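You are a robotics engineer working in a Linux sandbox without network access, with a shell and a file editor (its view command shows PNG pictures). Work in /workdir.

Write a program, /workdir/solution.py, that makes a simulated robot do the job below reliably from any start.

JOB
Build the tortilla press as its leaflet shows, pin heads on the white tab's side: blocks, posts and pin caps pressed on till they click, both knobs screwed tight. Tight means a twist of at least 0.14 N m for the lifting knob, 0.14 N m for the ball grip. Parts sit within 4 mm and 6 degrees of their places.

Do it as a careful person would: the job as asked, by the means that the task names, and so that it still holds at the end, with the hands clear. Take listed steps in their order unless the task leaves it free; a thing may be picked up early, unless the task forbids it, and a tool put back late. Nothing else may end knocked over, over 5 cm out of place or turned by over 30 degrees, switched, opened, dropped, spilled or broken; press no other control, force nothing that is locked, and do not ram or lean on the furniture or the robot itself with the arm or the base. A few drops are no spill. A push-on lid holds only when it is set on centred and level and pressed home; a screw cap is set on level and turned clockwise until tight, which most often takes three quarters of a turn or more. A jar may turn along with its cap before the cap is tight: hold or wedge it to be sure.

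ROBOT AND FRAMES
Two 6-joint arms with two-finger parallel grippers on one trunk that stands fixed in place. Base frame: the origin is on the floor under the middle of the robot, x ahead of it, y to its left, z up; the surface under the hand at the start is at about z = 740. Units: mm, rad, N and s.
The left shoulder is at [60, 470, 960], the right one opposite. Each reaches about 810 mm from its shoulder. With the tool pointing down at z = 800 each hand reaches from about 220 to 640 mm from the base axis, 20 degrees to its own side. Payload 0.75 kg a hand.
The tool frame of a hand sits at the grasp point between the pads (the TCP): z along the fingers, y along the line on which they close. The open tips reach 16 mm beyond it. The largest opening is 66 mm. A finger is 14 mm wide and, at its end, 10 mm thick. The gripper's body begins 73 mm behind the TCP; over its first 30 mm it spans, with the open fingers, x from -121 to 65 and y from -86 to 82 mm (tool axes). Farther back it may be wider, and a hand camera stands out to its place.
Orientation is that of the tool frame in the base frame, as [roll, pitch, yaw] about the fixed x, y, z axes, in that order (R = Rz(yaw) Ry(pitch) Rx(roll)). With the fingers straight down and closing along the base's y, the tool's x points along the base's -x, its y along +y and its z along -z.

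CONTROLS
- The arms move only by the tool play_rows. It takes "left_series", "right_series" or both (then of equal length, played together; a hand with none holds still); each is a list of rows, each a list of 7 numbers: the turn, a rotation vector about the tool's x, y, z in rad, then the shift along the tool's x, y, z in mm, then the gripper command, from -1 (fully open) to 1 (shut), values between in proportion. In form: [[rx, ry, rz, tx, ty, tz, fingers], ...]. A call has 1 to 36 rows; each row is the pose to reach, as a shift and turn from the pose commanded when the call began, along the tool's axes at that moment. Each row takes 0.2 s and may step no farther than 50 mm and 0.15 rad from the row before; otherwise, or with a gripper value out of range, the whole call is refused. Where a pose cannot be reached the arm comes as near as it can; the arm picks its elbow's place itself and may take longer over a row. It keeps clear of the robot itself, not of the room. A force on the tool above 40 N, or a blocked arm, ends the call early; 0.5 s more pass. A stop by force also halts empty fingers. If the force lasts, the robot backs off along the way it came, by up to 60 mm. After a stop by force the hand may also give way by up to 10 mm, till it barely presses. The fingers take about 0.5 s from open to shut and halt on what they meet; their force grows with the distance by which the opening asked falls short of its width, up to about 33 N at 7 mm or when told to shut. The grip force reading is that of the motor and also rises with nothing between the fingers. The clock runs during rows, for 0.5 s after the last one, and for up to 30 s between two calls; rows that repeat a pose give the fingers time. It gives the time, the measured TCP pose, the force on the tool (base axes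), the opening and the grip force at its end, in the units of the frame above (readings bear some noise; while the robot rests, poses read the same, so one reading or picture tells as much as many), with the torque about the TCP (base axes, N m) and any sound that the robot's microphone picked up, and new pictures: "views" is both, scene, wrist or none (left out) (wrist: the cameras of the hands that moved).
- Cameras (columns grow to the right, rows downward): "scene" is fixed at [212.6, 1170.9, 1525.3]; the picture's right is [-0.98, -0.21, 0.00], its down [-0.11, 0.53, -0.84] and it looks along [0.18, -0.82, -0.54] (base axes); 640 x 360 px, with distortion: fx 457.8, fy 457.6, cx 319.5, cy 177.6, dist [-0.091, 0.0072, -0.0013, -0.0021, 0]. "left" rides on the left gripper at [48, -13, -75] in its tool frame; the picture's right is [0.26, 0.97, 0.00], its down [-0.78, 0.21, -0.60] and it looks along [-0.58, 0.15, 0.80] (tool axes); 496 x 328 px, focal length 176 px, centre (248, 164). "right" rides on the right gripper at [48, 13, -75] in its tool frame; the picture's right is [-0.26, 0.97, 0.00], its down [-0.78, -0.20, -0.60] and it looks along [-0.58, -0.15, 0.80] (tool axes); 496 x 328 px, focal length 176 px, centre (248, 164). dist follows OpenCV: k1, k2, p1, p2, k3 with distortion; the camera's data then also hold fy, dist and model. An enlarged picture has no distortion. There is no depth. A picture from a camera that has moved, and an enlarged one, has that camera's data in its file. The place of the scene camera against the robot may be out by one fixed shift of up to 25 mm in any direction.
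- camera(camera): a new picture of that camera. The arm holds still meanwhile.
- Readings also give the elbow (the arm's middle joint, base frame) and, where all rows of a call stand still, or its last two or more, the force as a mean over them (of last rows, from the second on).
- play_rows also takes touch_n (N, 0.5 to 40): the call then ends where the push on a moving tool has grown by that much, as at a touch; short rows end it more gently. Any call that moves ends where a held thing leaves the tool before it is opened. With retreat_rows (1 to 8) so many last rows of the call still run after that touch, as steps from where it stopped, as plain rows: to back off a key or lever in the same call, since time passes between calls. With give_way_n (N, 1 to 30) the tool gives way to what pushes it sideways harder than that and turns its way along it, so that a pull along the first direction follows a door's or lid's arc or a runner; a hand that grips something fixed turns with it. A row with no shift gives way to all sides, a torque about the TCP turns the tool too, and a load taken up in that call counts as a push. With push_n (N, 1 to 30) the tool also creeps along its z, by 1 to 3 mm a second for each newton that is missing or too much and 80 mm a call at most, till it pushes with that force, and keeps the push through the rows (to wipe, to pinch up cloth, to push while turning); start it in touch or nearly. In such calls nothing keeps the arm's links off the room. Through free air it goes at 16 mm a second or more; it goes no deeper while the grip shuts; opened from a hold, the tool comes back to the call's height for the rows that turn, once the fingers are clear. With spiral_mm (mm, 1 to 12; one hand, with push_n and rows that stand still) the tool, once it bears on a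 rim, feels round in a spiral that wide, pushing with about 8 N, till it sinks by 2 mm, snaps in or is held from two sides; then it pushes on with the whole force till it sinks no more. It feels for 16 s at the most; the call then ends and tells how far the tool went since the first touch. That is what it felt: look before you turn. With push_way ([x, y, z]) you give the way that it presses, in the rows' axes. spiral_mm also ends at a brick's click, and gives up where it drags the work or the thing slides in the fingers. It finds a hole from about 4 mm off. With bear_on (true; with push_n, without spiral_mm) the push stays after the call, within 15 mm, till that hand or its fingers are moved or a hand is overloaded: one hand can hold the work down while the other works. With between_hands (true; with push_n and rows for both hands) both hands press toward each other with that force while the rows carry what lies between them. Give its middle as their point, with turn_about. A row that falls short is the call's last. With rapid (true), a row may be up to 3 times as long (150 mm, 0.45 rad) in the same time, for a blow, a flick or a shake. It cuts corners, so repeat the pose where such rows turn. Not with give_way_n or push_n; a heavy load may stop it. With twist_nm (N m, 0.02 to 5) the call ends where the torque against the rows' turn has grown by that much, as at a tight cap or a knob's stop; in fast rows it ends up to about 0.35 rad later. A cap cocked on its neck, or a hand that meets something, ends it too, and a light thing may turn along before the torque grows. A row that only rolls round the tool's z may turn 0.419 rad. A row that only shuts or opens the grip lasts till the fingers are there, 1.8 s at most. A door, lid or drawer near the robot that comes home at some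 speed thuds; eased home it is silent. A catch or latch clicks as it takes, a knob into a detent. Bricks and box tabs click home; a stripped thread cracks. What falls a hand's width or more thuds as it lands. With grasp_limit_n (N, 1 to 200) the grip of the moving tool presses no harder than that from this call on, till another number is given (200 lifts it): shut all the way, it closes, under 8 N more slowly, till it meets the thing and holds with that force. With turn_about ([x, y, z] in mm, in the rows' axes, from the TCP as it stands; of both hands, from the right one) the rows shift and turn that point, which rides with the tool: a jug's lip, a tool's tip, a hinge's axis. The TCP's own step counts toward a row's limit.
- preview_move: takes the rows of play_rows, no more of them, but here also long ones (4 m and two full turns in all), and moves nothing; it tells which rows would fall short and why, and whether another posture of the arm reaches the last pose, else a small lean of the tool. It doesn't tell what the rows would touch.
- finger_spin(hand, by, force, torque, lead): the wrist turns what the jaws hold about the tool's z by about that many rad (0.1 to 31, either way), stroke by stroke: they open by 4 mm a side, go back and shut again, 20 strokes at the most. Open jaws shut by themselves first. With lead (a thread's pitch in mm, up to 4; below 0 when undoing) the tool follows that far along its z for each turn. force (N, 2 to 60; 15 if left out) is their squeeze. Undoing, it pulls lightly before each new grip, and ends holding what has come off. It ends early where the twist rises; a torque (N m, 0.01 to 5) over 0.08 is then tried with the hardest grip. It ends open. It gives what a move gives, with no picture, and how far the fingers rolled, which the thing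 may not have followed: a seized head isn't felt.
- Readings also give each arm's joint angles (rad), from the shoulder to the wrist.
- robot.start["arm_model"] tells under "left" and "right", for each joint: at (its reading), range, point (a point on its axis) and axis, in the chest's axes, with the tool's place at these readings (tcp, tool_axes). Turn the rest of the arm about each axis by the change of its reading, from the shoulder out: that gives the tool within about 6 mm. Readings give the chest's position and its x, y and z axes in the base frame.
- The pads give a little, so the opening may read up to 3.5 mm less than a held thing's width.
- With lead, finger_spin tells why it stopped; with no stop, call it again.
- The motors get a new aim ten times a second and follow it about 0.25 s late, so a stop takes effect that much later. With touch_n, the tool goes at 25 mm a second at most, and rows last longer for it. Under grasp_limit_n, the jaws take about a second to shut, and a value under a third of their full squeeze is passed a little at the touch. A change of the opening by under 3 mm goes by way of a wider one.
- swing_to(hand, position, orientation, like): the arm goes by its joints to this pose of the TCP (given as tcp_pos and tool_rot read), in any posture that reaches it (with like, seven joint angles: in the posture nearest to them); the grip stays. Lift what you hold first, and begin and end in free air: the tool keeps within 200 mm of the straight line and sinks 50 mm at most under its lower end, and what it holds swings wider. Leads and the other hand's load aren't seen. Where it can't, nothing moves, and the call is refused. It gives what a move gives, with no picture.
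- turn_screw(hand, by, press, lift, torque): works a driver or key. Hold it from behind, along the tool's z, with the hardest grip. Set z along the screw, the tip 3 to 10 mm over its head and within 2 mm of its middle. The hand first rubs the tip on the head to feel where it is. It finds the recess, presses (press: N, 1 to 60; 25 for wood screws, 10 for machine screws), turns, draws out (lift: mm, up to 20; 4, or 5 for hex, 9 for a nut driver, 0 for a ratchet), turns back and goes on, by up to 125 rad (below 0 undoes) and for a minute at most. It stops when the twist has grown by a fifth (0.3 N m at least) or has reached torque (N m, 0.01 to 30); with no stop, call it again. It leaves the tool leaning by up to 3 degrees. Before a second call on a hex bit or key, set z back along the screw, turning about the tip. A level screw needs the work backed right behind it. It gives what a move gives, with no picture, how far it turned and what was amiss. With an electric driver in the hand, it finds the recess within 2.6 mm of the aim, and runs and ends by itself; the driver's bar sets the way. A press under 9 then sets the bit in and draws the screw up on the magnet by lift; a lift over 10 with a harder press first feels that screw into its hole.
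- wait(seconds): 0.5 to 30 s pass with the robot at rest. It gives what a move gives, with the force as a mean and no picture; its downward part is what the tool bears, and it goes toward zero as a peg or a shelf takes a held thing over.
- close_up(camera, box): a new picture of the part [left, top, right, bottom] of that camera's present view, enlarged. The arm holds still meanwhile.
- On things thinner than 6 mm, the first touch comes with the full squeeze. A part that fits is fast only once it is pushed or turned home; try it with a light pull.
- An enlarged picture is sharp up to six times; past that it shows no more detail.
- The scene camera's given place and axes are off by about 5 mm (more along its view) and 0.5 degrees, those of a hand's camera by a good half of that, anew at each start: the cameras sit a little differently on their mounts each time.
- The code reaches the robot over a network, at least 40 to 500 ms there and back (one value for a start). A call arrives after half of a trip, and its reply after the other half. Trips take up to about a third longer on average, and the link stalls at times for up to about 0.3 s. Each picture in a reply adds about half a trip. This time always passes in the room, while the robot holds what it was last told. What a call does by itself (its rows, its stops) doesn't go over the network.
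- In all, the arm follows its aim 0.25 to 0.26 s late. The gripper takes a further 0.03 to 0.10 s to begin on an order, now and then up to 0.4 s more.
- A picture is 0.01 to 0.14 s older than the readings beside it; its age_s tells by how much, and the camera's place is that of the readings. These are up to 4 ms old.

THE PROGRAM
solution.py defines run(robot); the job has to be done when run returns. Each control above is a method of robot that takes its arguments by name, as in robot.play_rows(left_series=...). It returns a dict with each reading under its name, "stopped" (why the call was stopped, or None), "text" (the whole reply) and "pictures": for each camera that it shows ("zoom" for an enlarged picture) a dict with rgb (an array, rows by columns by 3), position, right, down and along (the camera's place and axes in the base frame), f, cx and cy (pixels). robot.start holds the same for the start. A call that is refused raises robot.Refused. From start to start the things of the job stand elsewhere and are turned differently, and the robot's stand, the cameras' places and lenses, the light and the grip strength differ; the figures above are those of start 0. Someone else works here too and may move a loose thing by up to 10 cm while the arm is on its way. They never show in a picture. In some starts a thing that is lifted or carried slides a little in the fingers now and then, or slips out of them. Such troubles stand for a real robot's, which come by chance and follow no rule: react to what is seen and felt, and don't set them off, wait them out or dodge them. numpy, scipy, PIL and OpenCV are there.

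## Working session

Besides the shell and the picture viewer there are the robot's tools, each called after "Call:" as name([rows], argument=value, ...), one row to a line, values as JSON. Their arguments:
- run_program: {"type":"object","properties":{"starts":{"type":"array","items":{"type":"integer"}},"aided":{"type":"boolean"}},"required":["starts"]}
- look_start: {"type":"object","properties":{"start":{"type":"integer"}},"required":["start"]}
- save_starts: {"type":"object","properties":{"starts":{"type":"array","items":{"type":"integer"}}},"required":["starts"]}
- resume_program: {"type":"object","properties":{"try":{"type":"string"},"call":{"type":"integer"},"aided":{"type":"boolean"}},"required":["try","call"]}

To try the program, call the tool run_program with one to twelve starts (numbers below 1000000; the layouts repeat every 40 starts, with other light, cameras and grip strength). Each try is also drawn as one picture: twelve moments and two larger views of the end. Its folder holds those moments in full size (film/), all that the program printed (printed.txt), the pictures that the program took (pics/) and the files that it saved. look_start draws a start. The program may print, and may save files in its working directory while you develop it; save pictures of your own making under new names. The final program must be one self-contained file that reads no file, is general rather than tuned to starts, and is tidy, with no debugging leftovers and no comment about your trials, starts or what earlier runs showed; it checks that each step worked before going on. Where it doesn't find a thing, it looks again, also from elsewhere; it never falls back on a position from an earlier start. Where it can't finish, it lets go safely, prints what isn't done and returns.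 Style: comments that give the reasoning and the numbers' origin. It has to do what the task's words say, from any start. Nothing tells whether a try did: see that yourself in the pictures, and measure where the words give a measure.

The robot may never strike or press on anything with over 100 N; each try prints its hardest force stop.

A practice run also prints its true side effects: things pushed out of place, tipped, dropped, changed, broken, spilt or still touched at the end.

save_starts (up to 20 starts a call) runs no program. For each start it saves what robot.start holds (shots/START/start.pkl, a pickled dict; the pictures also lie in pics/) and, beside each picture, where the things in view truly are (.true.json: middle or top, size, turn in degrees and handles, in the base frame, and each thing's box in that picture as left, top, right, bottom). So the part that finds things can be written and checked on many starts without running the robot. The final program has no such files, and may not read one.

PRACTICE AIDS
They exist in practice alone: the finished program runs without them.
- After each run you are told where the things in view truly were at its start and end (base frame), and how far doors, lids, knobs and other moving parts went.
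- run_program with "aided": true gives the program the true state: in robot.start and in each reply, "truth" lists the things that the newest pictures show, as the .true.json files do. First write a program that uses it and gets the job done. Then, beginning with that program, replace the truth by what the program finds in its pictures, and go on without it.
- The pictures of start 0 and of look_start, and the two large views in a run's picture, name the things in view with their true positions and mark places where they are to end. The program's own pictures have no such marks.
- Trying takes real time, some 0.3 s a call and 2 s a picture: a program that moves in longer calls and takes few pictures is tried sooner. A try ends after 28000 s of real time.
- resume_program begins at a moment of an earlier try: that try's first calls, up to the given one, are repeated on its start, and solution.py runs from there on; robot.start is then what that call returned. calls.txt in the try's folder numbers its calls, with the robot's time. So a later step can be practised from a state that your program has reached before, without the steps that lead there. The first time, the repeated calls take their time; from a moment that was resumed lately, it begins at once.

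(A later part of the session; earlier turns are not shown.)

```bash
cd /workdir; cat src/h_skills.py; cat dev/harness.py
```

```text
# ----------------------------------------------------------------------------------------------
# Handling the parts
# ----------------------------------------------------------------------------------------------
TWIST = 0.26     # 0.14 N m is asked for; the reading includes up to 0.07 N m of the wrist's friction
SQUEEZE = 10.0   # in N, on the press while it is slid
DRAG = 6.0       # in N: it slides under about that much; its feet stand 110 mm from its middle


class Fitting:
    """A held part on its way into a seat on a host. It meets the host lead_in mm before it is home,
    with its nose (a point of its own). inward is the way in, in the seat's axes."""

    def __init__(self, arm, host, seat, lead_in, nose=(0, 0, 0), inward=-Z):
        self.arm, self.part, self.host, self.seat = arm, arm.held, host, seat
        self.lead_in, self.own_nose, self.inward, self.aside = lead_in, np.array(nose, float), inward, np.zeros(2)
        arm.fitting = self

    @property
    def way(self):
        return (self.host.pose @ self.seat)[:3, :3] @ self.inward

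    @property
    def nose(self):
        return apply(self.part.place.value, self.own_nose)

    def tool(self, short):
        return self.host.pose @ self.seat @ shift(*(np.r_[self.aside, 0] - short * self.inward)) @ inv(self.part.place.value)

    def miss(self):
        return apply(inv(self.host.pose @ self.seat) @ self.part.pose, self.own_nose) - self.own_nose

    def short(self):
        return -self.miss() @ self.inward


def lay(part, pose):
    """The plate, the lever or the disc lies level in its seat, within some mm of a pose on the press."""
    seat = HINGED[part.kind].seat if part.kind in HINGED else DISC_SEAT
    off = inv(seat) @ pose
    part.place.reset(seat @ frame(rot(yaw_of(off) * Z), (*off[:2, 3], 0)), spread_of([2, 2, 0.2], [0.1, 0.1, 1.5]))


def shake(part):
    """The plate or the lever may have swung round its hole."""
    part.place.loosen(carried(spread_of([1, 0.7, 0], [0, 0, 2.5]), shift(*-HINGED[part.kind].hole)))


class Hands:
    def __init__(self, world):
        self.world, self.planner = world, Planner(world)

    def go(self, arm, goal, alone=True):
        if alone:
            self.world.park(self.world.other(arm))
        self.world.travel(arm, goal)

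    def rise(self, arm, height=50):
        arm.glide(arm.raised(arm.pose, arm.pose[2, 3] + height))

    def spot(self, arm, part):
        for shifts, degrees in ((0, 0), (3, 3)):
            part.loosen([shifts, shifts, 0], [0, 0, degrees])
            if self.world.see(arm, part):
                if part.kind in UPRIGHTS and part.strayed and self.world.reverses(arm, part):
                    raise Trouble(f"the {part.kind} lies the other way round")
                return
        raise Trouble(f"the {part.kind} is not where it was", lost=part)

    # Taking and leaving
    def come_down(self, arm, guide, tool, opening, width):
        """Brings the open fingers down round something of a width. The tool's pose is given in the
        frame of a thing that the camera goes by."""
        def above(lift):
            return moved(guide.pose @ tool, lift * Z)

        look = self.see_work if guide.kind == "base" else self.spot
        arm.opening = opening
        self.go(arm, above(55))
        if guide.holder:
            self.see_work(arm, guide.holder)
        look(arm, guide)
        # The fingertips wait above all that they might brush while the hand is lined up.
        narrow, obstacles = hand(round(max(width - 12, 0))), self.world.obstacles()
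        clear = next((lift for lift in range(15, 55, 4) if gap_between(narrow, above(lift), obstacles, 5) >= 5), 55)
        arm.close_in(above(clear), -Z, 3.0)
        look(arm, guide)
        arm.close_in(above(clear), -Z, 1.2)
        arm.glide(above(0))

    def straddle(self, part, take):
        """Gives the tool's pose in the part's frame."""
        hold = inv(part.pose) @ take.pose @ take.grip.pose
        self.come_down(take.arm, part, hold, take.grip.opening, take.grip.width)
        return hold

    def grasp(self, part, take):
        """Shuts the fingers on a part where it stands."""
        arm, grip, hold = take.arm, take.grip, self.straddle(part, take)
        arm.set_fingers(0, grasp_limit_n=200)
        if not -4.5 < arm.gap - grip.width < 2:
            raise Trouble(f"the fingers missed the {part.kind}", lost=part)
        arm.held, arm.hold, arm.taken_from = part, hold @ inv(grip.pose) @ grip.square.pose, part.holder
        part.ride_on(arm)
        if grip is not grip.square:
            part.place.reset(inv(arm.hold), carried(spread_of(2, 2), inv(arm.hold @ shift(z=PINCH))))
        # The pads centre the part and square it to their faces.
        at_pads = arm.hold @ shift(z=PINCH)
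        part.place.loosen(carried(spread_of([0.7, 3, 0.5], [5, 2, 8]), inv(at_pads)))
        pose, rates = part.place.value @ at_pads, carry(at_pads) @ part.place.rates
        self.world.belief.observe(rates[[1, 3, 5]], own_difference(pose, shift(z=PINCH))[[1, 3, 5]], [0.3, 0.8 * DEG, 0.8 * DEG])

    def pick(self, part, take):
        self.grasp(part, take)
        take.arm.load, take.arm.fitting = part, None
        self.rise(take.arm, 30)
        self.check_load(take.arm)

    def see_load(self, arm):
        """Parts slide along the pads and swing between them, now and then by much."""
        world, part, pads = self.world, arm.held, shift(z=PINCH)

        def slack(shifts, degrees):
            spread = carried(spread_of([shifts, 0.1, shifts], [0.2, degrees, 0.2]), inv(pads) @ part.place.value)
            # The lever is carried level, so it doesn't slide lengthwise, and its ends hardly show.
            scale = np.r_[0.1 if part.kind == "lever" else 1, np.ones(5)]
            return spread * np.outer(scale, scale)

        if part.kind == "ball" and arm.fitting:
            part.place.loosen(carried(spread_of(0, [6, 6, 0]), shift(z=-BALL)))
        for shifts, degrees in ((0.5, 1.5), (4, 10)):
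            part.place.loosen(slack(shifts, degrees))
            if world.see(arm, part):
                return True
        down = -arm.pose[2, :3] * [1, 0, 1]
        places = [shift(*drop * down) @ pads @ turn(degrees * DEG * Y) @ inv(pads) @ inv(arm.hold)
                  for drop in (0, 10, 22) for degrees in (0, 25, -25, 55, -55, 85, -85)]
        picture = arm.shoot(np.vstack([apply(arm.pose @ place, part.shape.corners) for place in places]), 5)
        guesses = [(arm.pose @ place, slack(4, 10) + spread_of(0.5, 0.3)) for place in places]
        _, fit = world.best_of(arm, part, part.shape, picture, guesses)
        if fit.support < least_support(part):
            return False
        part.place.reset(arm.mount.value @ fit.pose, spread_of(1, 2))
        return world.see(arm, part)

    def check_load(self, arm):
        if not self.see_load(arm):
            raise Trouble(f"the {arm.held.kind} can't be seen in the fingers")
        slip = own_difference(shift(z=PINCH), arm.held.place.value @ arm.hold @ shift(z=PINCH))
        if np.linalg.norm(slip[:3]) > 9 or np.linalg.norm(slip[3:5]) > 15 * DEG:
            raise Trouble(f"the {arm.held.kind} has slid in the fingers")

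    def let_go(self, arm, holder=None, room=8):
        arm.held.ride_on(holder)
        arm.held = arm.load = None
        arm.set_fingers(arm.gap + room)

    def fetch(self, part, host, puts):
        """Gets a part into a hand that can do one of these puts. Gives the hand, and the seat on
        the host as the part is turned."""
        seats = [inv(host.pose) @ put.pose for put in puts]
        for stops in range(6):
            cost, take, put, direct = self.planner.plan(part, puts, RELAY * (1 + stops))
            if np.isinf(cost):
                raise Trouble(f"no hand can take the {part.kind} to its place")
            alike = inv(take.pose) @ part.pose
            self.pick(part, take)
            if direct:
                return take.arm, seats[puts.index(put)] @ alike
            self.set_down(take.arm, put.pose @ alike)
        raise Trouble(f"the {part.kind} didn't get to the right hand")

    def set_down(self, arm, goal):
        part, planned = arm.load, arm.load.place.value

        def tool(above):
            return moved(goal, above * Z) @ inv(part.place.value)

        self.go(arm, tool(25))
        self.see_load(arm)
        if np.linalg.norm(own_difference(inv(planned), inv(part.place.value)) * [1, 1, 1, 40, 40, 40]) > 10:
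            raise Trouble(f"the {part.kind} has slid in the fingers")
        arm.close_in(tool(8), -Z, 3.0)
        arm.glide(tool(-1), 25)
        self.let_go(arm, room=12)
        self.rise(arm, 55)
        part.place.reset(moved(goal, (part.pose - goal)[:3, 3] * [1, 1, 0]), 0 * np.eye(6))
        part.loosen([4, 4, 1], [1, 1, 4])
        self.spot(arm, part)

    def move_aside(self, part, shun):
        take = cheapest(self.planner.takes(part))
        if take.arm is None:
            raise Trouble(f"no hand can take the {part.kind} out of the way")
        self.pick(part, take)
        self.set_down(take.arm, self.planner.aside(take.arm, shun))

    def withdraw(self, arm):
        """After some trouble: takes a load back out of its seat, lets go of anything else, and rises."""
        fitting = arm.fitting
        if arm.load:
            if fitting and np.linalg.norm(fitting.miss()) < fitting.lead_in + 10:
                arm.glide(moved(arm.pose, min(fitting.short() - fitting.lead_in - 10, 0) * fitting.way), 30)
        elif arm.held:
            self.let_go(arm, arm.taken_from)
        elif arm.opening < arm.gap - EMPTY:
            arm.set_fingers(arm.gap + 8)
        arm.fitting = None
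        if arm.pose[2, 3] < TABLE + 150:
            self.rise(arm, 25 if arm.load else 60)

    # Fitting
    def see_work(self, arm, host, touched=False):
        """The press slides under 3 N, so after a touch it may stand anywhere near its old place."""
        if host.holder:
            self.see_work(arm, host.holder, touched)
        for shifts, degrees in ((1.5, 0.7) if touched else (0, 0), (5, 2.5), (12, 6))[:2 if host.holder else 3]:
            host.loosen([shifts, shifts, 0], [0, 0, degrees])
            # The load may hide nearly all of it.
            if self.world.see(arm, host) or self.world.in_sight(arm, host) < 100:
                return
        raise Trouble(f"the {host.kind} is not where it was", lost=host)

    def look_at(self, fitting, touched=False):
        self.see_work(fitting.arm, fitting.host, touched)
        self.check_load(fitting.arm)

    def line_up(self, fitting, above=25):
        """Carries the load to the mouth of its seat, looking at both on the way."""
        self.go(fitting.arm, moved(fitting.tool(fitting.lead_in + 8), above * Z))
        self.look_at(fitting)
        fitting.arm.close_in(fitting.tool(fitting.lead_in + 8), fitting.way, 2.5)
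        self.look_at(fitting)

    def rub(self, fitting, shorts, sways):
        """Moves the load through some depths, swayed to the sides, so that it drops off a rim."""
        aside, path = fitting.aside, []
        for short, sway in zip(shorts, sways):
            fitting.aside = aside + sway
            path.append(fitting.arm.solve(fitting.tool(short)))
        fitting.aside = aside
        fitting.arm.follow(path + 2 * [fitting.arm.solve(fitting.tool(shorts[-1]))])

    def enter(self, fitting, depth, play=(1.2, 1.2), sway=0.0):
        """Tries the mouth till the load goes some mm in. It fits within play mm to either side of
        a place that is known to about 1 mm. Each miss makes the places round it less likely."""
        arm, start = fitting.arm, fitting.aside
        places = np.array(list(itertools.product(np.arange(-3.5, 3.6, 0.5), repeat=2)))

        def fits(place):
            return np.exp(-0.5 * (((places - place) / play) ** 2).sum(1))

        def inside():
            return fitting.short() < fitting.lead_in - depth / 2

        odds = 1 / (1 + (places ** 2).sum(1) / 3) ** 2.5
        for _ in range(12):
            fitting.aside = start + max(places, key=lambda place: odds @ fits(place))
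            arm.close_in(fitting.tool(fitting.lead_in + 3), fitting.way, 0.9, fitting.nose, tries=4)
            if sway:
                self.rub(fitting, fitting.lead_in + np.linspace(1, 1 - depth, 17), ring(sway, 16, 0, 4 * np.pi)[:, :2] * [0, 1])
            for more in (0, 1):
                arm.glide(fitting.tool(fitting.lead_in - depth - more), 20)
                if inside():
                    break
            tried = fitting.miss()[:2] - start
            self.see_work(arm, fitting.host, touched=True)
            # A pin is best seen while its tip is free.
            if fitting.part.kind not in PIN_LENGTH:
                self.check_load(arm)
            if inside():
                # It is in, so it is nearly where it belongs, whatever the pictures say.
                now = fitting.miss()[:2]
                fitting.aside = now + np.clip((fitting.aside + start + tried) / 2 - now, -1.5, 1.5)
                return
            odds *= 1 - 0.85 * fits(tried)
            arm.glide(fitting.tool(fitting.lead_in + 5))
            self.look_at(fitting)
        raise Trouble(f"the {fitting.part.kind} doesn't go in")

    def lay_down(self, fitting):
        """Lowers the plate or the lever into its seat, and inches its hole into line with the others."""
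        arm, fitting.aside = fitting.arm, np.zeros(2)
        arm.glide(fitting.tool(-1.5), 20)
        for _ in range(2):
            self.see_work(arm, fitting.host, touched=True)
            off = fitting.miss()[0]
            if abs(off) < 0.9:
                break
            arm.creep(fitting.tool(-1.5), -np.sign(off) * (fitting.host.pose @ fitting.seat)[:3, 0], fitting.nose)
        self.leave(fitting)

    def leave(self, fitting):
        self.let_go(fitting.arm, fitting.host)
        self.inspect(fitting.arm, fitting.part, fitting.part.place.value)

    def inspect(self, arm, part, pose):
        """Looks from above, past the open fingers, at a part that was left in a pose on the press."""
        lay(part, pose)
        self.rise(arm)
        arm.opening = OPEN
        self.rise(arm)
        self.see_work(arm, part.holder, touched=True)
        self.spot(arm, part)

    def centre(self, part, take, slide):
        """Brings the fingers down where they would hold the plate or the lever if it lay straight.
        Shut lightly, they swing it there. Then they slide it along the press by so many mm."""
        arm, grip, base, seat = take.arm, take.grip, part.holder, HINGED[part.kind].seat
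        along, across, _ = apply(inv(seat) @ part.place.value, grip.pose[:3, 3]) - grip.pose[:3, 3]
        self.come_down(arm, base, seat @ shift(along) @ grip.pose, min(grip.opening + 2 * abs(across), OPEN), grip.width)
        arm.set_fingers(0, grasp_limit_n=12)
        if abs(arm.gap - grip.width) > 4:
            raise Trouble(f"the fingers missed the {part.kind}", lost=part)
< truncated lines 314-403 >
..."the fingers missed the {part.kind}", lost=part)

        def tighten():
            """One stroke with the hardest grip. The twist rises by 0.1 N m in 0.15 rad once the knob is down."""
            angle, twists = -half, [0.0]
            while angle < half:
                step = 0.03 if twists[-1] > 0.11 else 0.07
                angle, part.turned = angle + step, part.turned + step
                roll(0.0, 200, angle, 0.1)
                twists.append(arm.twist)
                # Where the pads slip before that much, a long pull at nearly as much will do.
                if sum(twists[-2:]) / 2 >= TWIST or len(twists) > 12 and min(twists[-12:]) >= TWIST - 0.05:
                    return True
            return False

        while part.turned < 2 * thread:
            # The hand sinks with the knob, and is drawn back to the axis that friction takes it from.
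            sunk = (min(part.turned, thread) - first) * PITCH / (2 * np.pi)
            roll(width + 9, 200, -half, 0.4)
            middle = moved(middle, np.clip(0.5 * (axis - sunk * Z - arm.pose[:3, 3]), -1.5, 1.5))
            stroke = min(2 * half, thread - 0.9 - part.turned)
            if stroke > 0.1:
                part.turned += stroke
                roll(0.0, 240 / width, stroke - half, 0.28)
            elif tighten():
                arm.set_fingers(width + 9)
                return arm
        part.turned = thread
        raise Trouble(f"the {part.kind} doesn't get tight")
"""Development harness: loads src/ as module prog, traces it, and keeps checkpoints."""
import sys,os,types,time,pickle,glob,functools,traceback
sys.path[:0]=['/workdir/dev','/workdir']
import numpy as np, cv2, load
cv2.setNumThreads(1)
np.set_printoptions(precision=2,suppress=True,linewidth=220)
P=types.ModuleType('prog'); sys.modules['prog']=P; load.load(P.__dict__)
S=types.SimpleNamespace(n=0,clock=0,log=None,truth={},now=[],world=None,depth=0,fits=[],made=[],t0=time.time())
def log(*a):
    if S.log is None: S.log=open('trace.txt','w',buffering=1)
    print(f'{S.n:4d} {S.clock:6.1f} '+' '*S.depth+' '.join(str(x) for x in a),file=S.log)
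class Proxy:
    def __init__(s,robot): s.r=robot; s.start=robot.start; s.Refused=robot.Refused; s.take(robot.start)
    def take(s,r):
        S.clock=r.get('clock',S.clock)
        if r.get('truth'):
            S.now=r['truth']
            held=[a.held.kind for a in S.world.arms if a.held] if S.world else []
            for t in r['truth']:
                key=t['name'],tuple(t['centre']); old=S.truth.get(key)
                if S.world and t['name'] in NAMES and NAMES[t['name']] not in held and (old is None and any(k[0]==key[0] for k in S.truth) or old and old['tilt']!=t['tilt']):
                    log('   truth',NAMES[t['name']],t['centre'],t['yaw'],t['tilt'],t['foot_top_z'])
                S.truth[key]=t
    def __getattr__(s,name):
        f=getattr(s.r,name)
        def call(**k):
            S.n+=1; r=f(**k); s.take(r)
            extra=[l for l in r['text'].split('\n') if l and not l.startswith(('left_','right_','clock','chest','truth','left joints allow','right joints allow'))] if 'clock' in r else []
            if extra or name not in('play_rows','close_up'): log('  >',name,{a:b for a,b in k.items() if 'series' not in a},' | '.join(extra)[:400])
            return r
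        return call
def overlay(pic,shape,poses,blockers):
    im=pic.rgb.copy()
    for pose,col in zip(poses,[(255,0,255),(0,255,0)]):
        o=P.Outline(pic,shape,pose,blockers,spacing=4 if col[0]==0 else 9,most=1500)
        for (u,v) in o.pixels: cv2.circle(im,(int(u*16),int(v*16)),10,col,-1,cv2.LINE_AA,4)
    return im
def kind_of(shape): return next((k for k,v in P.SHAPES.items() if v is shape),None) or next((t.kind for t in S.world.things if t.shape is shape),'fingers')
def trace_fits():
    enl=P.Arm.enlarge
    def enl2(self,*a,**k):
        p=enl(self,*a,**k); p.n=S.n; p.tint=self.tint; p.side=self.side; return p
    P.Arm.enlarge=enl2
    init=P.Fit.__init__
    def init2(self,pictures,shape,guess,spread,blockers=(),*a,**k):
        init(self,pictures,shape,guess,spread,blockers,*a,**k); self.args=(pictures,shape,guess,spread,blockers); S.last=self; S.made.append(self)
    P.Fit.__init__=init2
    def report(f,found,what):
        pics,shape,guess,spread,bl=f.args; kind=what.kind if what else 'fingers'; d=P.own_difference(guess,f.pose)
        log(f'fit {kind} {found} sup {f.support:.2f} sur {f.surprise:.1f} det {f.details:.2f} n {f.count} d {d[:3].round(1)} {(d[3:]/P.DEG).round(1)} sd {np.sqrt(np.diag(f.spread))[:3]} {(np.sqrt(np.diag(f.spread))[3:]/P.DEG).round(1)}')
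        os.makedirs('ov',exist_ok=True)
        for p in pics: cv2.imwrite(f'ov/{p.n:04d}_{kind.replace(" ","")}.jpg',overlay(p,shape,[guess,f.pose],bl)[...,::-1])
        S.fits.append(dict(kind=kind,pics=[(p.n,p.tint,p.side) for p in pics],guess=guess,pose=f.pose,spread=spread,found=found,support=f.support,gap=[a.gap for a in S.world.arms if a.side==pics[0].side][0],bl=[(kind_of(s),T) for s,T in bl[:1]]+[(kind_of(s),T) for s,T in bl[1:] if kind_of(s)!='fingers']))
    for name in ('see','find_fingers','best_of'):
        def wrap(f,name):
            def g(self,*a,**k):
                S.last=None; S.made=[]; r=f(self,*a,**k); what=a[1] if len(a)>1 else None
                if S.made: S.last=max(S.made,key=lambda x:x.merit)
                if name=='best_of': report(r[1],f'best {r[0]}/{len(a[4])}',what)
                elif S.last: report(S.last,'ok' if r else 'FAIL',what)
                return r
            return g
        setattr(P.World,name,wrap(getattr(P.World,name),name))
def short(x):
    if isinstance(x,P.Arm): return x.side
    if isinstance(x,P.Thing): return f'{x.kind}{x.place.slot.start//6}'
    if isinstance(x,np.ndarray) and x.shape==(4,4): return f'{x[:3,3].round(1)}z{x[:3,2].round(2)}'
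    if isinstance(x,(float,np.floating)): return f'{x:.2f}'
    if isinstance(x,(list,tuple)): return '('+' '.join(short(v) for v in x[:4])+')'
    if isinstance(x,(int,str,bool,np.bool_,np.ndarray)) or x is None: return str(x)
    return type(x).__name__
def trace(cls,*names):
    for name in names:
        if not hasattr(cls,name): continue
        def wrap(f,name):
            def g(self,*a,**k):
                log(name,short(self) if isinstance(self,P.Arm) else '',*map(short,a),*[f'{x}={short(y)}' for x,y in k.items()]); S.depth+=1
                try: r=f(self,*a,**k)
                except Exception as e: log('!!',repr(e)[:200],'' if isinstance(e,P.Trouble) else traceback.format_exc(limit=-3)); raise
                finally: S.depth-=1
                if r is not None and r is not True: log(' =',short(r))
                return r
            return g
        setattr(cls,name,wrap(getattr(cls,name),name))
def trace_close_in():
    f=P.Arm.close_in; m=P.Arm.miss
    def miss(self,*a):
        r=m(self,*a); S.misses.append(r); return r
    def g(self,goal,*a,**k):
        S.misses=[]; r=f(self,goal,*a,**k)
        log('close_in',self.side,short(goal),r,' '.join(f'{np.linalg.norm(np.cross(x[:3],a[0])):.1f}/{x[:3]@a[0]:.1f}/{np.linalg.norm(x[3:])/P.DEG:.1f}' for x in S.misses),S.misses[-1][:3].round(1) if S.misses else '','trim',(self.trims[self.ways,range(6)]*1000).round(0),'F',self.force); return r
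    S.misses=[]; P.Arm.miss=miss; P.Arm.close_in=g
NAMES={'press base':'base','hinge block':'block','lever post':'post','pressing disc':'disc','top plate':'plate','press lever':'lever','long pin':'long pin','short pin':'short pin','pin cap':'cap','lifting knob':'knob','ball grip':'ball','pin rest':'rest'}
def true_pose(t):
    kind=NAMES[t['name']]; s=P.SHAPES[kind]; R=P.rot(t['yaw']*P.DEG*P.Z); c=np.array(t['centre'],float)
    if t['tilt']>45: R=R@P.rot(np.pi/2*P.X)
    lo=np.min([p.low for p in s.pieces],0); hi=np.max([p.high for p in s.pieces],0)
    T=P.frame(R,c-R@((lo+hi)/2))
    if t['tilt']<3 and t['foot_top_z'][0]<742: T[2,3]=742 if kind=='base' else 740
    return kind,T
def cheat(J,start):
    """things from the saved truth of this start"""
    import json
    d={}; w,F=J.world,J.finder
    for c in ('scene','left','right'):
        for t in json.load(open(f'/workdir/shots/{start}/pics/000_{c}.true.json'))['things']: d[t['name'],tuple(t['centre'])]=t
    d.update(S.truth)
    for t in d.values():
        if t['name'] in NAMES and NAMES[t['name']] in P.KIT:
            kind,T=true_pose(t); thing=next(x for x in F.missing if x.kind==kind); F.missing.remove(thing); w.things.append(thing)
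            thing.place.reset(T,P.carried(P.spread_of([2,2,.4],[.2,.2,2]),P.frame(T[:3,:3])))
    w.things+=F.riders; F.riders=[]; assert not F.missing,[x.kind for x in F.missing]
def start_no(): return int(os.getcwd().rsplit('start',1)[1].split('_')[0])
def finish():
    pickle.dump(S.fits,open('fits.pkl','wb')); pickle.dump(getattr(S,'moves',[]),open('moves.pkl','wb')); print('calls',S.n,'clock',S.clock,'real',round(time.time()-S.t0),'cpu',round(time.process_time()))
def checkpoint(obj,name=''):
    w=S.world; r=w.link.robot; rep=w.link.reply; w.link.robot=None; w.link.reply=None
    pickle.dump(obj,open(f'ck_{S.n}.pkl','wb')); w.link.robot=r; w.link.reply=rep; log('== checkpoint',S.n,name)
def restore(robot,run,n):
    obj=pickle.load(open(f'/workdir/runs/{run}/ck_{n}.pkl','rb')); w=S.world=getattr(obj,'world',obj)
    w.link.robot=Proxy(robot); w.link.reply=robot.start; S.n=n; return obj
def snap(arm,name,points=None,margin=30):
    p=arm.shoot(points,margin); os.makedirs('ov',exist_ok=True); cv2.imwrite(f'ov/{S.n:04d}_{name}.jpg',p.rgb[...,::-1]); return p
def truth(*kinds):
    return [(NAMES[t['name']],t['centre'],t['yaw'],t['tilt'],t['foot_top_z'],{k:v for k,v in t.items() if k not in('name','centre','yaw','tilt','foot_top_z','size','box')}) for t in S.now if NAMES.get(t['name']) in kinds]
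def state(arm):
    c=arm.angles(arm.command); f=arm.angles(arm.felt_command); r=arm.link.reply
    return f"F {arm.force.round(1)} inst {r[arm.side+'_wrist_force']} T {r[arm.side+'_torque']} cmd-q-sag {((c-arm.q-P.Posture(arm,arm.q).sag())*1000).round(0)} felt-cmd {((f-c)*1000).round(0)} gap {arm.gap}"
def off(f):
    return f'miss {f.miss().round(1)} turn {(P.own_difference(f.host.pose@f.seat,f.part.pose)[3:]/P.DEG).round(1)}'
def lies(part):
    h=P.HINGED.get(part.kind) or P.Hinged(P.DISC_SEAT,0*P.X,-89*P.Y,0)
    def f(T): return f'hole {(P.apply(P.inv(h.seat)@T,h.hole)-h.hole)[:2].round(1)} tail {(P.apply(P.inv(h.seat)@T,h.tail)-h.tail)[:2].round(1)}'
    t={NAMES[x['name']]:true_pose(x)[1] for x in S.now if NAMES.get(x['name']) in (part.kind,'base')}
    return f(part.place.value)+(' TRUE '+f(P.inv(t['base'])@t[part.kind]) if len(t)==2 else '')
def trace_all():
    trace_fits(); trace_close_in(); trace(P.World,'travel','overlook'); trace(P.Hands,'grasp','let_go','set_down','enter','line_up','lay_down','centre','move_aside','reach','screw','withdraw'); trace(P.Job,'thread','push_home','gap_at_head','find_pin','pinch','slide_press','straighten','recover','look_again','review','press_again')
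    trace(P.Finder,'search','lose'); trace(P.Planner,'stroke','slide')
    S.moves=[]; play=P.Arm.play
    def play2(self,poses,**k):
        q0=self.q; c=self.angles(np.array([self.command]+self.rows(poses))); r=play(self,poses,**k)
        S.moves.append(dict(n=S.n,side=self.side,q0=q0,q=self.q,cmd=c,load=self.load and self.load.kind,ok=r,opt=k,F=self.force,strain=self.strain,by=sys._getframe(1).f_code.co_name)); return r
    P.Arm.play=play2
    g=P.Arm.glide
    def glide(self,goal,*a,**k):
        r=g(self,goal,*a,**k); f=self.fitting
        log('glide',self.side,short(goal),'left',P.difference(self.pose,goal)[:3].round(1),'F',self.force,off(f) if f and f.part is self.held else ''); return r
    P.Arm.glide=glide
    lp=P.Link.play
    def lplay(self,moves,**k):
        r=lp(self,moves,**k); by=[x.name for x in traceback.extract_stack()]
        if len(moves)>1: log('both',[(a.side,a.force,a.pose[:3,3].round(1)) for a in moves],*[off(a.fitting) for a in moves if a.held])
        elif 'tighten' in by or 'roll' in by:
            a=next(iter(moves)); log('roll q6',round(a.q[5],3),'cmd',round(a.angles(a.command)[5],3),'twist',round(a.twist,2),'gap',a.gap,'z',a.pose[2,3].round(1),'F',a.force)
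        return r
    P.Link.play=lplay
    lv=P.Hands.inspect
    def inspect(self,arm,part,pose): lv(self,arm,part,pose); log('left',part.kind,lies(part))
    P.Hands.inspect=inspect
    rv=P.Job.review
    def review(self):
        r=rv(self); log('reviewed',*[k+' '+lies(self.fitted(k)) for k in P.HINGED if self.fitted(k)],'base',self.base.pose[:2,3].round(1),round(P.yaw_of(self.base.pose)/P.DEG,1)); return r
    P.Job.review=review
    hs=P.Hands.slide
    def slide(self,base,prods,way):
        log('SLIDE to',way[-1][:2,3].round(1),round(P.yaw_of(way[-1])/P.DEG,1),'via',way[12][:2,3].round(1),[(p.arm.side,p.grip.pose[:3,3].round(),p.grip.pose[:3,2].round(2),round(p.cost,1)) for p in prods]); hs(self,base,prods,way)
    P.Hands.slide=slide
    sf=P.Arm.set_fingers
    def set_fingers(self,o,*a,**k): sf(self,o,*a,**k); log('fingers',self.side,round(o,1),'gap',self.gap)
    P.Arm.set_fingers=set_fingers
    pl=P.Planner.plan
    def plan(self,part,*a,**k):
        t=time.process_time(); r0=pl(self,part,*a,**k); r=r0[1:]; lean=lambda h:round(np.arccos(min(1,-(h.pose@h.grip.pose)[2,2]))/P.DEG)
        if np.isinf(r0[0]): log('plan',short(part),'inf'); return r0
        log('plan',short(part),f'{r0[0]:.1f}',r[0].arm.side,'width',r[0].grip.width,'slant'*(r[0].grip is not r[0].grip.square),f'{r[0].cost:.1f}/{lean(r[0])} > {r[1].cost:.1f}/{lean(r[1])}',short(r[1].pose),r[2],f'cpu {time.process_time()-t:.1f}'); return r0
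    P.Planner.plan=plan
    for name in ('survey','upright','disc','plate','pin','knob','lever','cap','finish'):
        def wrap(f,name):
            def g(self,*a):
                log('#### step',name,*a)
                try: f(self,*a)
                except Exception as e: log('#### TROUBLE',repr(e),' < '.join(f'{x.name}:{x.lineno}' for x in traceback.extract_tb(e.__traceback__)[::-1] if 'src' in x.filename)); raise
                if name=='survey': log('corner',self.world.corner); errors()
            return g
        setattr(P.Job,name,wrap(getattr(P.Job,name),name))
    ji=P.Job.__init__
    def jinit(self,r): ji(self,r); S.job=self; S.world=self.world
    P.Job.__init__=jinit
    cf=P.Finder.confirm
    def confirm(self,arm,thing,*a):
        r=cf(self,arm,thing,*a)
        if r: log('FOUND',thing.kind,thing.middle.round(1),short(thing.pose),'yaw',round(P.yaw_of(thing.pose)/P.DEG,1))
        return r
    P.Finder.confirm=confirm
def errors():
    for t in S.world.things:
        c=[true_pose(x)[1] for x in S.truth.values() if NAMES.get(x['name'])==t.kind]
        if c and t.holder is None:
            T=min(c,key=lambda T:np.linalg.norm(T[:3,3]-t.pose[:3,3])); log('  error',t.kind,(t.pose[:3,3]-T[:3,3]).round(1),round(P.wrap(P.yaw_of(t.pose)-P.yaw_of(T),np.pi)/P.DEG,1))
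```

```bash
cd /workdir; cat src/e_arm.py
```

```text
# ----------------------------------------------------------------------------------------------
# The arms
# ----------------------------------------------------------------------------------------------
# Lengths from the robot's arm model: shoulder to elbow, elbow to wrist, wrist to TCP.
UPPER_ARM, FOREARM, WRIST = np.array([59.55, 0.0, 300.0]), 300.0, 199.8
JOINTS = [0, 1, 3, 4, 5, 6]          # the readings' third angle is always 0
# Measured in free motion: how far each joint gives way (rad for each N m).
GIVE = np.array([14, 8, 7, 17, 17, 65]) / 1000
OPEN, EMPTY = 66.0, 2.5              # the thinnest thing to hold, a pin's shank, reads 4.5 mm or more
# The robot's own stand reaches this far ahead and this high (probed with preview_move, plus 12 mm).
STAND = (180.0, 858.0)
HAND_CORNERS = np.vstack([piece.corners for piece in HAND_BODY])


class Trouble(Exception):
    """A step didn't work out; it may be tried again. lost is a thing that has to be looked for."""

    def __init__(self, what, lost=None):
        super().__init__(what)
        self.lost = lost


def about_y(angle):
    c, s = np.cos(angle), np.sin(angle)
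    return np.array([[c, 0, s], [0, 1, 0], [-s, 0, c]])


def about_z(angle):
    c, s = np.cos(angle), np.sin(angle)
    return np.array([[c, -s, 0], [s, c, 0], [0, 0, 1]])


class Posture:
    def __init__(self, arm, q):
        waist = about_z(-arm.sign * q[0])
        self.upper = waist @ about_y(q[1])
        self.fore = waist @ about_y(q[1] + q[2])
        rolled = self.fore @ about_z(-arm.sign * q[3])
        R = rolled @ about_y(q[4]) @ about_z(-arm.sign * q[5])
        self.elbow = arm.shoulder + self.upper @ UPPER_ARM
        self.wrist = self.elbow + FOREARM * self.fore[:, 2]
        self.tool = frame(R, self.wrist + WRIST * R[:, 2])
        self.axes = np.array([-arm.sign * Z, waist[:, 1], waist[:, 1], -arm.sign * self.fore[:, 2],
                              rolled[:, 1], -arm.sign * R[:, 2]])
        self.pivots = np.array([arm.shoulder] * 2 + [self.elbow] + [self.wrist] * 3)

    def rates(self, point):
        """The shift of a point on the hand, and the hand's turn, for a turn of each joint."""
        return np.vstack([np.cross(self.axes, point - self.pivots).T, self.axes.T])

    def torques(self, point, force, torque=(0, 0, 0)):
        return self.rates(point).T @ np.r_[np.asarray(force) / 1000, torque]

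    def sag(self):
        """How far each command must lie from its joint to bear the arm's weight (fitted to the
        readings in many postures)."""
        links = np.array([self.upper[:, 2], self.fore[:, 2], self.tool[:3, 2]])
        weights = [[0, 0, 0], [15.5, 12, 3.8], [0, 9.5, 2.4], [0, 0, 7], [0, 0, 6], [0, 0, 0]]
        return np.sum(self.axes @ np.cross(links, Z).T * weights, 1) / 1000

    def friction(self):
        """How far each joint trails its command as it moves; the shoulder does so more under load."""
        return np.array([3, 7.7 + 340 * abs(self.sag()[1]), 7.5, 3, 3.5, 3]) / 1000


class Arm:
    """Joint angles here are always those that the motors read; poses are the true ones, as far
    as the pictures have told the difference."""

    def __init__(self, link, belief, corner, side, start):
        self.link, self.corner, self.side, self.sign = link, corner, side, 1 if side == "left" else -1
        self.shoulder = np.round(start["chest position"]) + (60, 470 * self.sign, 0)
        self.q, self.opening = None, OPEN
        # The part in the fingers, the same if the arm bears it, how it was taken, what it rode on
        # before, and the seat that it is bound for.
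        self.held = self.load = self.hold = self.taken_from = self.fitting = None
        self.zero = Offset(belief, np.zeros(6), np.diag(np.array([1, 1, 1, 2.5, 2.5, 2.5]) * DEG) ** 2)
        self.flex = Offset(belief, [0, -0.42, -0.44, 0, 0, 0], np.diag([0, 0.25, 0.27, 0.6, 0.5, 0]) ** 2)
        self.drift = Offset(belief, np.zeros(6), spread_of(0.8, 0.25))
        self.read(start)
        self.lens = Picture(start["pictures"][side])
        self.tint = np.zeros(2)
        self.read_mount = inv(Posture(self, self.q).tool) @ self.lens.read
        self.mount = Offset(belief, self.read_mount, spread_of(2.5, 0.3))
        self.command, self.ways, self.trims = self.felt_command, np.ones(6, int), np.zeros((2, 6))
        self.rests, self.setbacks = 1, []

    # Where the arm is
    def angles(self, tool):
        """The joint angles that give a pose (or each of an array of them), with the elbow up and the
        wrist bent down. Out of reach, the elbow's angle says so by being straight."""
        x, y, z = np.moveaxis(tool[..., :3, 3] - WRIST * tool[..., :3, 2] - self.shoulder, -1, 0)
        upper, out = np.linalg.norm(UPPER_ARM), np.hypot(x, y)
        bend = np.arccos(np.clip((out ** 2 + z ** 2 - upper ** 2 - FOREARM ** 2) / (2 * upper * FOREARM), -1, 1))
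        lean = np.arctan2(out, z) - np.arctan2(FOREARM * np.sin(bend), upper + FOREARM * np.cos(bend))
        crank, heading = np.arctan2(UPPER_ARM[0], UPPER_ARM[2]), np.arctan2(y, x)
        c, s, cos, sin = np.cos(heading), np.sin(heading), np.cos(lean + bend), np.sin(lean + bend)
        fore = np.stack([c * cos, s * cos, -sin, -s, c, 0 * c, c * sin, s * sin, cos], -1)
        R = fore.reshape(x.shape + (3, 3)) @ tool[..., :3, :3]
        return np.stack([-self.sign * heading, lean - crank, bend + crank,
                         -self.sign * np.arctan2(R[..., 1, 2], R[..., 0, 2]), np.arccos(np.clip(R[..., 2, 2], -1, 1)),
                         -self.sign * np.arctan2(R[..., 2, 1], -R[..., 2, 0])], -1)

    def sag(self, q, force=(0, 0, 0)):
        """As Posture.sag, with the load's weight and a force that the TCP exerts."""
        posture, weight = Posture(self, q), WEIGHTS.get(self.load.kind, 0) if self.load else 0
        return posture.sag() + GIVE * posture.torques(posture.tool[:3, 3], force + weight * Z)

    def true_posture(self, q):
        return Posture(self, q + self.zero.value + self.flex.value * self.sag(q))

    def pose_at(self, q):
        return nudged(self.true_posture(q).tool, self.drift.value)

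    def solve(self, tool):
        q = self.angles(tool @ inv(nudged(np.eye(4), self.drift.value))) - self.zero.value
        return q - self.flex.value * self.sag(q)

    def effort(self, tool):
        """How awkward a pose is: 0 is easy, infinite is out of reach. Near a straight elbow or wrist
        the joints must go far for a small step of the hand, and friction spoils the aim. The other
        limits lie just inside the joints' ranges. Where things went wrong more than once, it counts too."""
        _, lean, elbow, twist, bend, roll = np.moveaxis(self.angles(tool) - self.zero.value, -1, 0)
        room = np.stack([1.19 - lean, elbow - 0.42, 1.9 - abs(twist), bend - 0.2, 2.1 - bend, 2.95 - abs(roll)], -1)
        cost = np.clip(1 - room / [0.08, 0.55, 1.0, 0.4, 0.2, 0.3], 0, 1) ** 2 @ [1, 3, 1, 1, 1, 1]
        alike = sum(np.exp(-(((tool - pose)[..., :3, :] / (0.4, 0.4, 0.4, 70)) ** 2).sum((-1, -2))) for pose in self.setbacks)
        cost += 2.5 * np.maximum(alike - 1, 0)
        x, z = (tool[..., k, :3] @ HAND_CORNERS.T + tool[..., k, 3:] for k in (0, 2))
        free = (tool[..., 0, 3] > 205) & ((x > STAND[0]) | (z > STAND[1])).all(-1)
        return np.where(free & self.has_room(tool) & (room.min(-1) > 0), cost, np.inf)[()]

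    def has_room(self, tool, slack=0.0):
        """Whether the hand's body keeps clear of the leaflet and of the next kit on the table. The
        leaflet stands behind all parts, over 400 mm from the table's edge, and leans back by 27
        degrees. The next kit begins 780 mm from the table's end and is up to 80 mm high."""
        x, y, z = (tool[..., k, :3] @ HAND_CORNERS.T + tool[..., k, 3:] for k in range(3))
        leaflet = np.maximum(tool[..., 0, 3:], self.corner[0] + 375) + 30 + 0.45 * (z - TABLE)
        return ((x < leaflet + slack) & ((y < self.corner[1] + 790) | (z > TABLE + 88 - slack))).all(-1)

    def raised(self, pose, height):
        """A pose lifted to a height, and drawn in if that is out of reach."""
        if height > pose[2, 3]:
            pose = moved(pose, (height - pose[2, 3]) * Z)
            for _ in range(12):
                if self.angles(pose)[2] < 0.45:
                    pose = moved(pose, 8 * unit((self.shoulder - pose[:3, 3]) * [1, 1, 0]))
        return pose

    @property
    def pose(self):
        return self.pose_at(self.q)

    @property
    def eye(self):
        return self.pose @ self.mount.value

    def known(self):
        posture = self.true_posture(self.q)
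        rates = np.kron(np.eye(2), posture.tool[:3, :3].T) @ posture.rates(posture.tool[:3, 3])
        return self.pose, rates @ self.zero.rates + rates * self.sag(self.q) @ self.flex.rates + self.drift.rates

    def known_eye(self):
        return self.mount.upon(*self.known())

    def read(self, reply):
        def value(name):
            return reply[f"{self.side}_{name}"]

        roll, pitch, yaw = value("tool_rot")
        tool = frame(rot(yaw * Z) @ rot(pitch * Y) @ rot(roll * X), value("tcp_pos"))
        self.arrive(self.angles(tool))
        self.gap = value("finger_gap")
        self.force = np.array(reply.get(f"{self.side}_mean force", value("wrist_force")), float)
        self.twist = -float(np.dot(value("torque"), tool[:3, 2]))
        # The forces are reckoned from the motors, so they tell how far off the command lies.
        posture = Posture(self, self.q)
        self.strain = GIVE * posture.torques(posture.wrist, self.force, value("torque"))
        self.felt_command = Posture(self, self.q + posture.sag() - self.strain).tool

    def arrive(self, q):
        """The error that the joints' zeros and flex don't explain changes over about 150 mm."""
        if self.q is not None:
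            way = difference(Posture(self, self.q).tool, Posture(self, q).tool)
            keep = np.exp(-(np.linalg.norm(way[:3]) + 150 * np.linalg.norm(way[3:])) / 150)
            self.drift.value *= keep
            self.drift.loosen((1 - keep ** 2) * spread_of(0.8, 0.25), keep)
        self.q = q

    # Moving
    def lead(self, q, force=(0, 0, 0)):
        """The joints' commands that bring them to these angles, with a force at the TCP. Each is
        led by its friction in the way that it is going, and by what has been learnt about that way."""
        return q + self.sag(q, force) + (2 * self.ways - 1) * Posture(self, q).friction() + self.trims[self.ways, range(6)]

    def commands(self, path, forces=itertools.repeat((0, 0, 0))):
        poses, before = [], self.q
        for q, force in zip(path, forces):
            self.ways, before = np.where(np.abs(q - before) > 0.0004, q > before, self.ways), q
            poses.append(Posture(self, self.lead(q, force)).tool)
        return poses

    def rows(self, poses):
        """The poses, with more put in wherever a step is longer than a row may be."""
        steps, before = [], self.command
        for pose in poses:
            way = own_difference(before, pose)
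            limit = 0.41 if np.abs(way[:5]).max() < 1e-6 else 0.145
            count = int(max(np.linalg.norm(way[:3]) / 48, np.linalg.norm(way[3:]) / limit)) + 1
            steps += [between(before, pose, (k + 1) / count) for k in range(count)]
            before = pose
        return steps

    def series(self, poses):
        ways = [own_difference(self.command, pose) for pose in poses]
        return [[*map(float, way[3:]), *map(float, way[:3]), float(1 - 2 * self.opening / OPEN)] for way in ways]

    def play(self, poses, **options):
        """Goes through commanded poses."""
        while poses:
            poses = self.rows(poses)
            now, poses = poses[:36], poses[36:]
            self.link.play({self: now}, **options)

    def follow(self, path):
        self.play(self.commands(path))

    def take_stock(self):
        """Rows count from the pose last commanded, which the robot doesn't tell. The forces show it
        within 2 mm at each rest, so it is the mean of those, begun anew after a stop."""
        self.rests += 1
        self.command = between(self.command, self.felt_command, max(1 / self.rests, 0.15))

    def line(self, goal, speed=150.0, ease=True, start=None):
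        """Joint angles for a straight way to a pose, slow at its end; speed in mm a second."""
        start = self.pose if start is None else start
        way = difference(start, goal)
        length = max(np.linalg.norm(way[:3]), 200 * np.linalg.norm(way[3:]), 1e-6)
        left, step = [0.0], 1.5 if ease else speed / 5
        while left[-1] + step < length:
            left.append(left[-1] + step)
            step = min(2 * step, speed / 5)
        return [self.solve(between(goal, start, rest / length)) for rest in left[::-1]]

    def miss(self, goal, point):
        """How far a point of the hand (in its own axes) is from where the goal has it, and the turn."""
        return difference(self.pose @ shift(*point), goal @ shift(*point))

    def close_in(self, goal, way, within, point=(0, 0, 0), tries=8):
        """Brings a point of the hand within so many mm of a goal, from which it will go on along a way.
        The joints stick and slip by 2 to 4 mrad, so small corrections fail. But a slow run-up
        from the same side ends in much the same place each time, and that can be trimmed."""
        q = self.solve(goal)
        back = self.solve(moved(goal, -3 * way)) - q
        self.ways = np.where(np.abs(back) > 0.0005, back < 0, self.ways)
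        back -= (2 * self.ways - 1) * (2 * Posture(self, q).friction() + 0.009)
        trims, before = self.trims.copy(), np.inf
        for count in range(tries):
            aim = self.lead(q)
            self.play([Posture(self, aim + share * back).tool for share in (0.6, 1, 0.7, 0.4, 0.2, 0.1, 0, 0)])
            miss = self.miss(goal, point)
            along, far = miss[:3] @ way, np.linalg.norm(miss[:3])
            # Friction alone shows as up to 20 N, and a miss that is its doing shrinks when it is trimmed.
            if np.linalg.norm(self.force) > 27 or count > 1 and far > max(5, 0.8 * before):
                self.trims = trims
                raise Trouble("something is in the hand's way")
            self.learn(q, 0.35 if count else 0.7)
            before = far
            if max(np.linalg.norm(miss[:3] - along * way), abs(along) / 2.5, 40 * np.linalg.norm(miss[3:])) < within:
                return

    def learn(self, q, share):
        """The joints should have come to these angles. Most of the miss holds for either way."""
        step = share * np.clip(q - self.q, -0.02, 0.02)
        self.trims += 0.75 * step
        self.trims[self.ways, range(6)] += 0.25 * step

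    def glide(self, goal, speed=60.0):
        """Straight on to a pose. Joints that have hardly any way to go are left as they stick."""
        path = self.line(goal, speed)
        way = path[-1] - self.solve(frame(goal[:3, :3], self.pose[:3, 3]))
        way = np.where(np.abs(path[-1] - self.q) > 0.02, path[-1] - self.q, way)
        self.ways = np.where(np.abs(way) > 0.008, way > 0, self.ways)
        self.play([Posture(self, self.lead(q)).tool for q in path + path[-1:]])

    def creep(self, goal, way, point=(0, 0, 0)):
        """Inches along a way to a goal that is a few mm off. The aim begins short of it, and moves on
        till the readings show that a point of the hand is there."""
        step = self.solve(moved(goal, 3 * way)) - self.q
        self.ways = np.where(np.abs(step) > 0.002, step > 0, self.ways)
        for ahead in np.arange(-1.2, 3, 0.8):
            if self.miss(goal, point)[:3] @ way < 0.6:
                return
            path = self.line(moved(goal, ahead * way), 15)
            self.play([Posture(self, self.lead(q)).tool for q in path + path[-1:]])

    def leaning(self, goal, force, yielding=False):
        """Commands that lean on what holds the hand at a goal. They are worked out joint by joint,
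        so that the force has no part that would shove the work sideways. A yielding hand only
        stands against the force: it is not helped over its own friction, and goes by the force read."""
        q, now = self.solve(goal), self.angles(self.command)
        aim = q + self.sag(q, force) + now - self.angles(self.felt_command) if yielding else self.lead(q, force)
        return [Posture(self, q).tool for q in np.linspace(now, aim, 6)[[1, 2, 3, 4, 5, 5, 5]]]

    def set_fingers(self, opening, rows=2, **options):
        self.opening = float(np.clip(opening, 0, OPEN))
        self.play([self.command] * rows, **options)

    # Looking
    def shoot(self, points=None, margin=0.0, finest=0.2):
        """A picture of these points of the room with a margin round them, or of the whole view.
        It is not enlarged beyond finest mm to a pixel."""
        size = np.array([self.lens.width, self.lens.height], float)
        middle, share = size / 2, 1.0
        if points is not None:
            seen = apply(inv(self.eye), points)
            pixels, depth = self.lens.project(seen), np.maximum(seen[:, 2:], 30)
            room = 1.2 * margin * self.lens.f / depth
            low, high = np.clip((pixels - room).min(0), 0, size), np.clip((pixels + room).max(0), 0, size)
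            share = np.clip(max(*(high - low) / size, finest * self.lens.f / np.median(depth)), 1 / 6, 1)
            middle = np.clip((low + high) / 2, share * size / 2, size - share * size / 2)
        return self.enlarge(middle - share * size / 2, share)

    def enlarge(self, corner, share):
        size = np.array([self.lens.width, self.lens.height], float)
        corners = np.r_[corner, corner + share * size].clip(0, np.r_[size, size])
        reply = self.link.call("close_up", camera=self.side, box=[float(v) for v in corners])
        picture = Picture(reply["pictures"]["zoom"], self.tint)
        self.arrive(self.angles(picture.read @ inv(self.read_mount)))
        return picture


class Link:
    """Calls the robot and hands the readings to both arms. It also keeps count of the sounds:
    a part snaps as it clicks home, and pops if it comes loose again."""

    def __init__(self, robot):
        self.robot, self.arms, self.reply = robot, [], robot.start
        # All snaps; snaps less pops, and the most that this has come to; whether a thread has cracked.
        self.snaps, self.clicks, self.most, self.cracked = 0, 0, 0, False

    def call(self, control, **arguments):
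        try:
            self.reply = getattr(self.robot, control)(**arguments)
        except self.robot.Refused as refusal:
            raise Trouble(f"the robot refused: {refusal}") from None
        sounds = " ".join(line for line in self.reply["text"].splitlines() if line.startswith("heard"))
        for sound in re.findall("snap|pop", sounds):
            self.snaps += sound == "snap"
            self.clicks += 1 if sound == "snap" else -1
            self.most = max(self.most, self.clicks)
        self.cracked |= "crack" in sounds
        if "clock" in self.reply:
            for arm in self.arms:
                arm.read(self.reply)
        return self.reply

    def play(self, moves, **options):
        """One call of rows, for one arm or both."""
        series = {f"{arm.side}_series": arm.series(poses) for arm, poses in moves.items()}
        stopped = self.call("play_rows", **series, **options)["stopped"]
        for arm, poses in moves.items():
            # After a stop the robot holds the arm where it is, so the command lies above it by the sag.
            arm.command = Posture(arm, arm.q + Posture(arm, arm.q).sag()).tool if stopped else poses[-1]
            arm.rests *= not stopped
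        for arm in self.arms:
            if arm.held and arm.gap < EMPTY:
                part = arm.held
                part.ride_on(None if arm.load else arm.taken_from)
                arm.held = arm.load = None
                raise Trouble(f"the {part.kind} slipped out of the fingers", lost=part)
        if stopped:
            raise Trouble(f"the arm was stopped: {stopped}")
```

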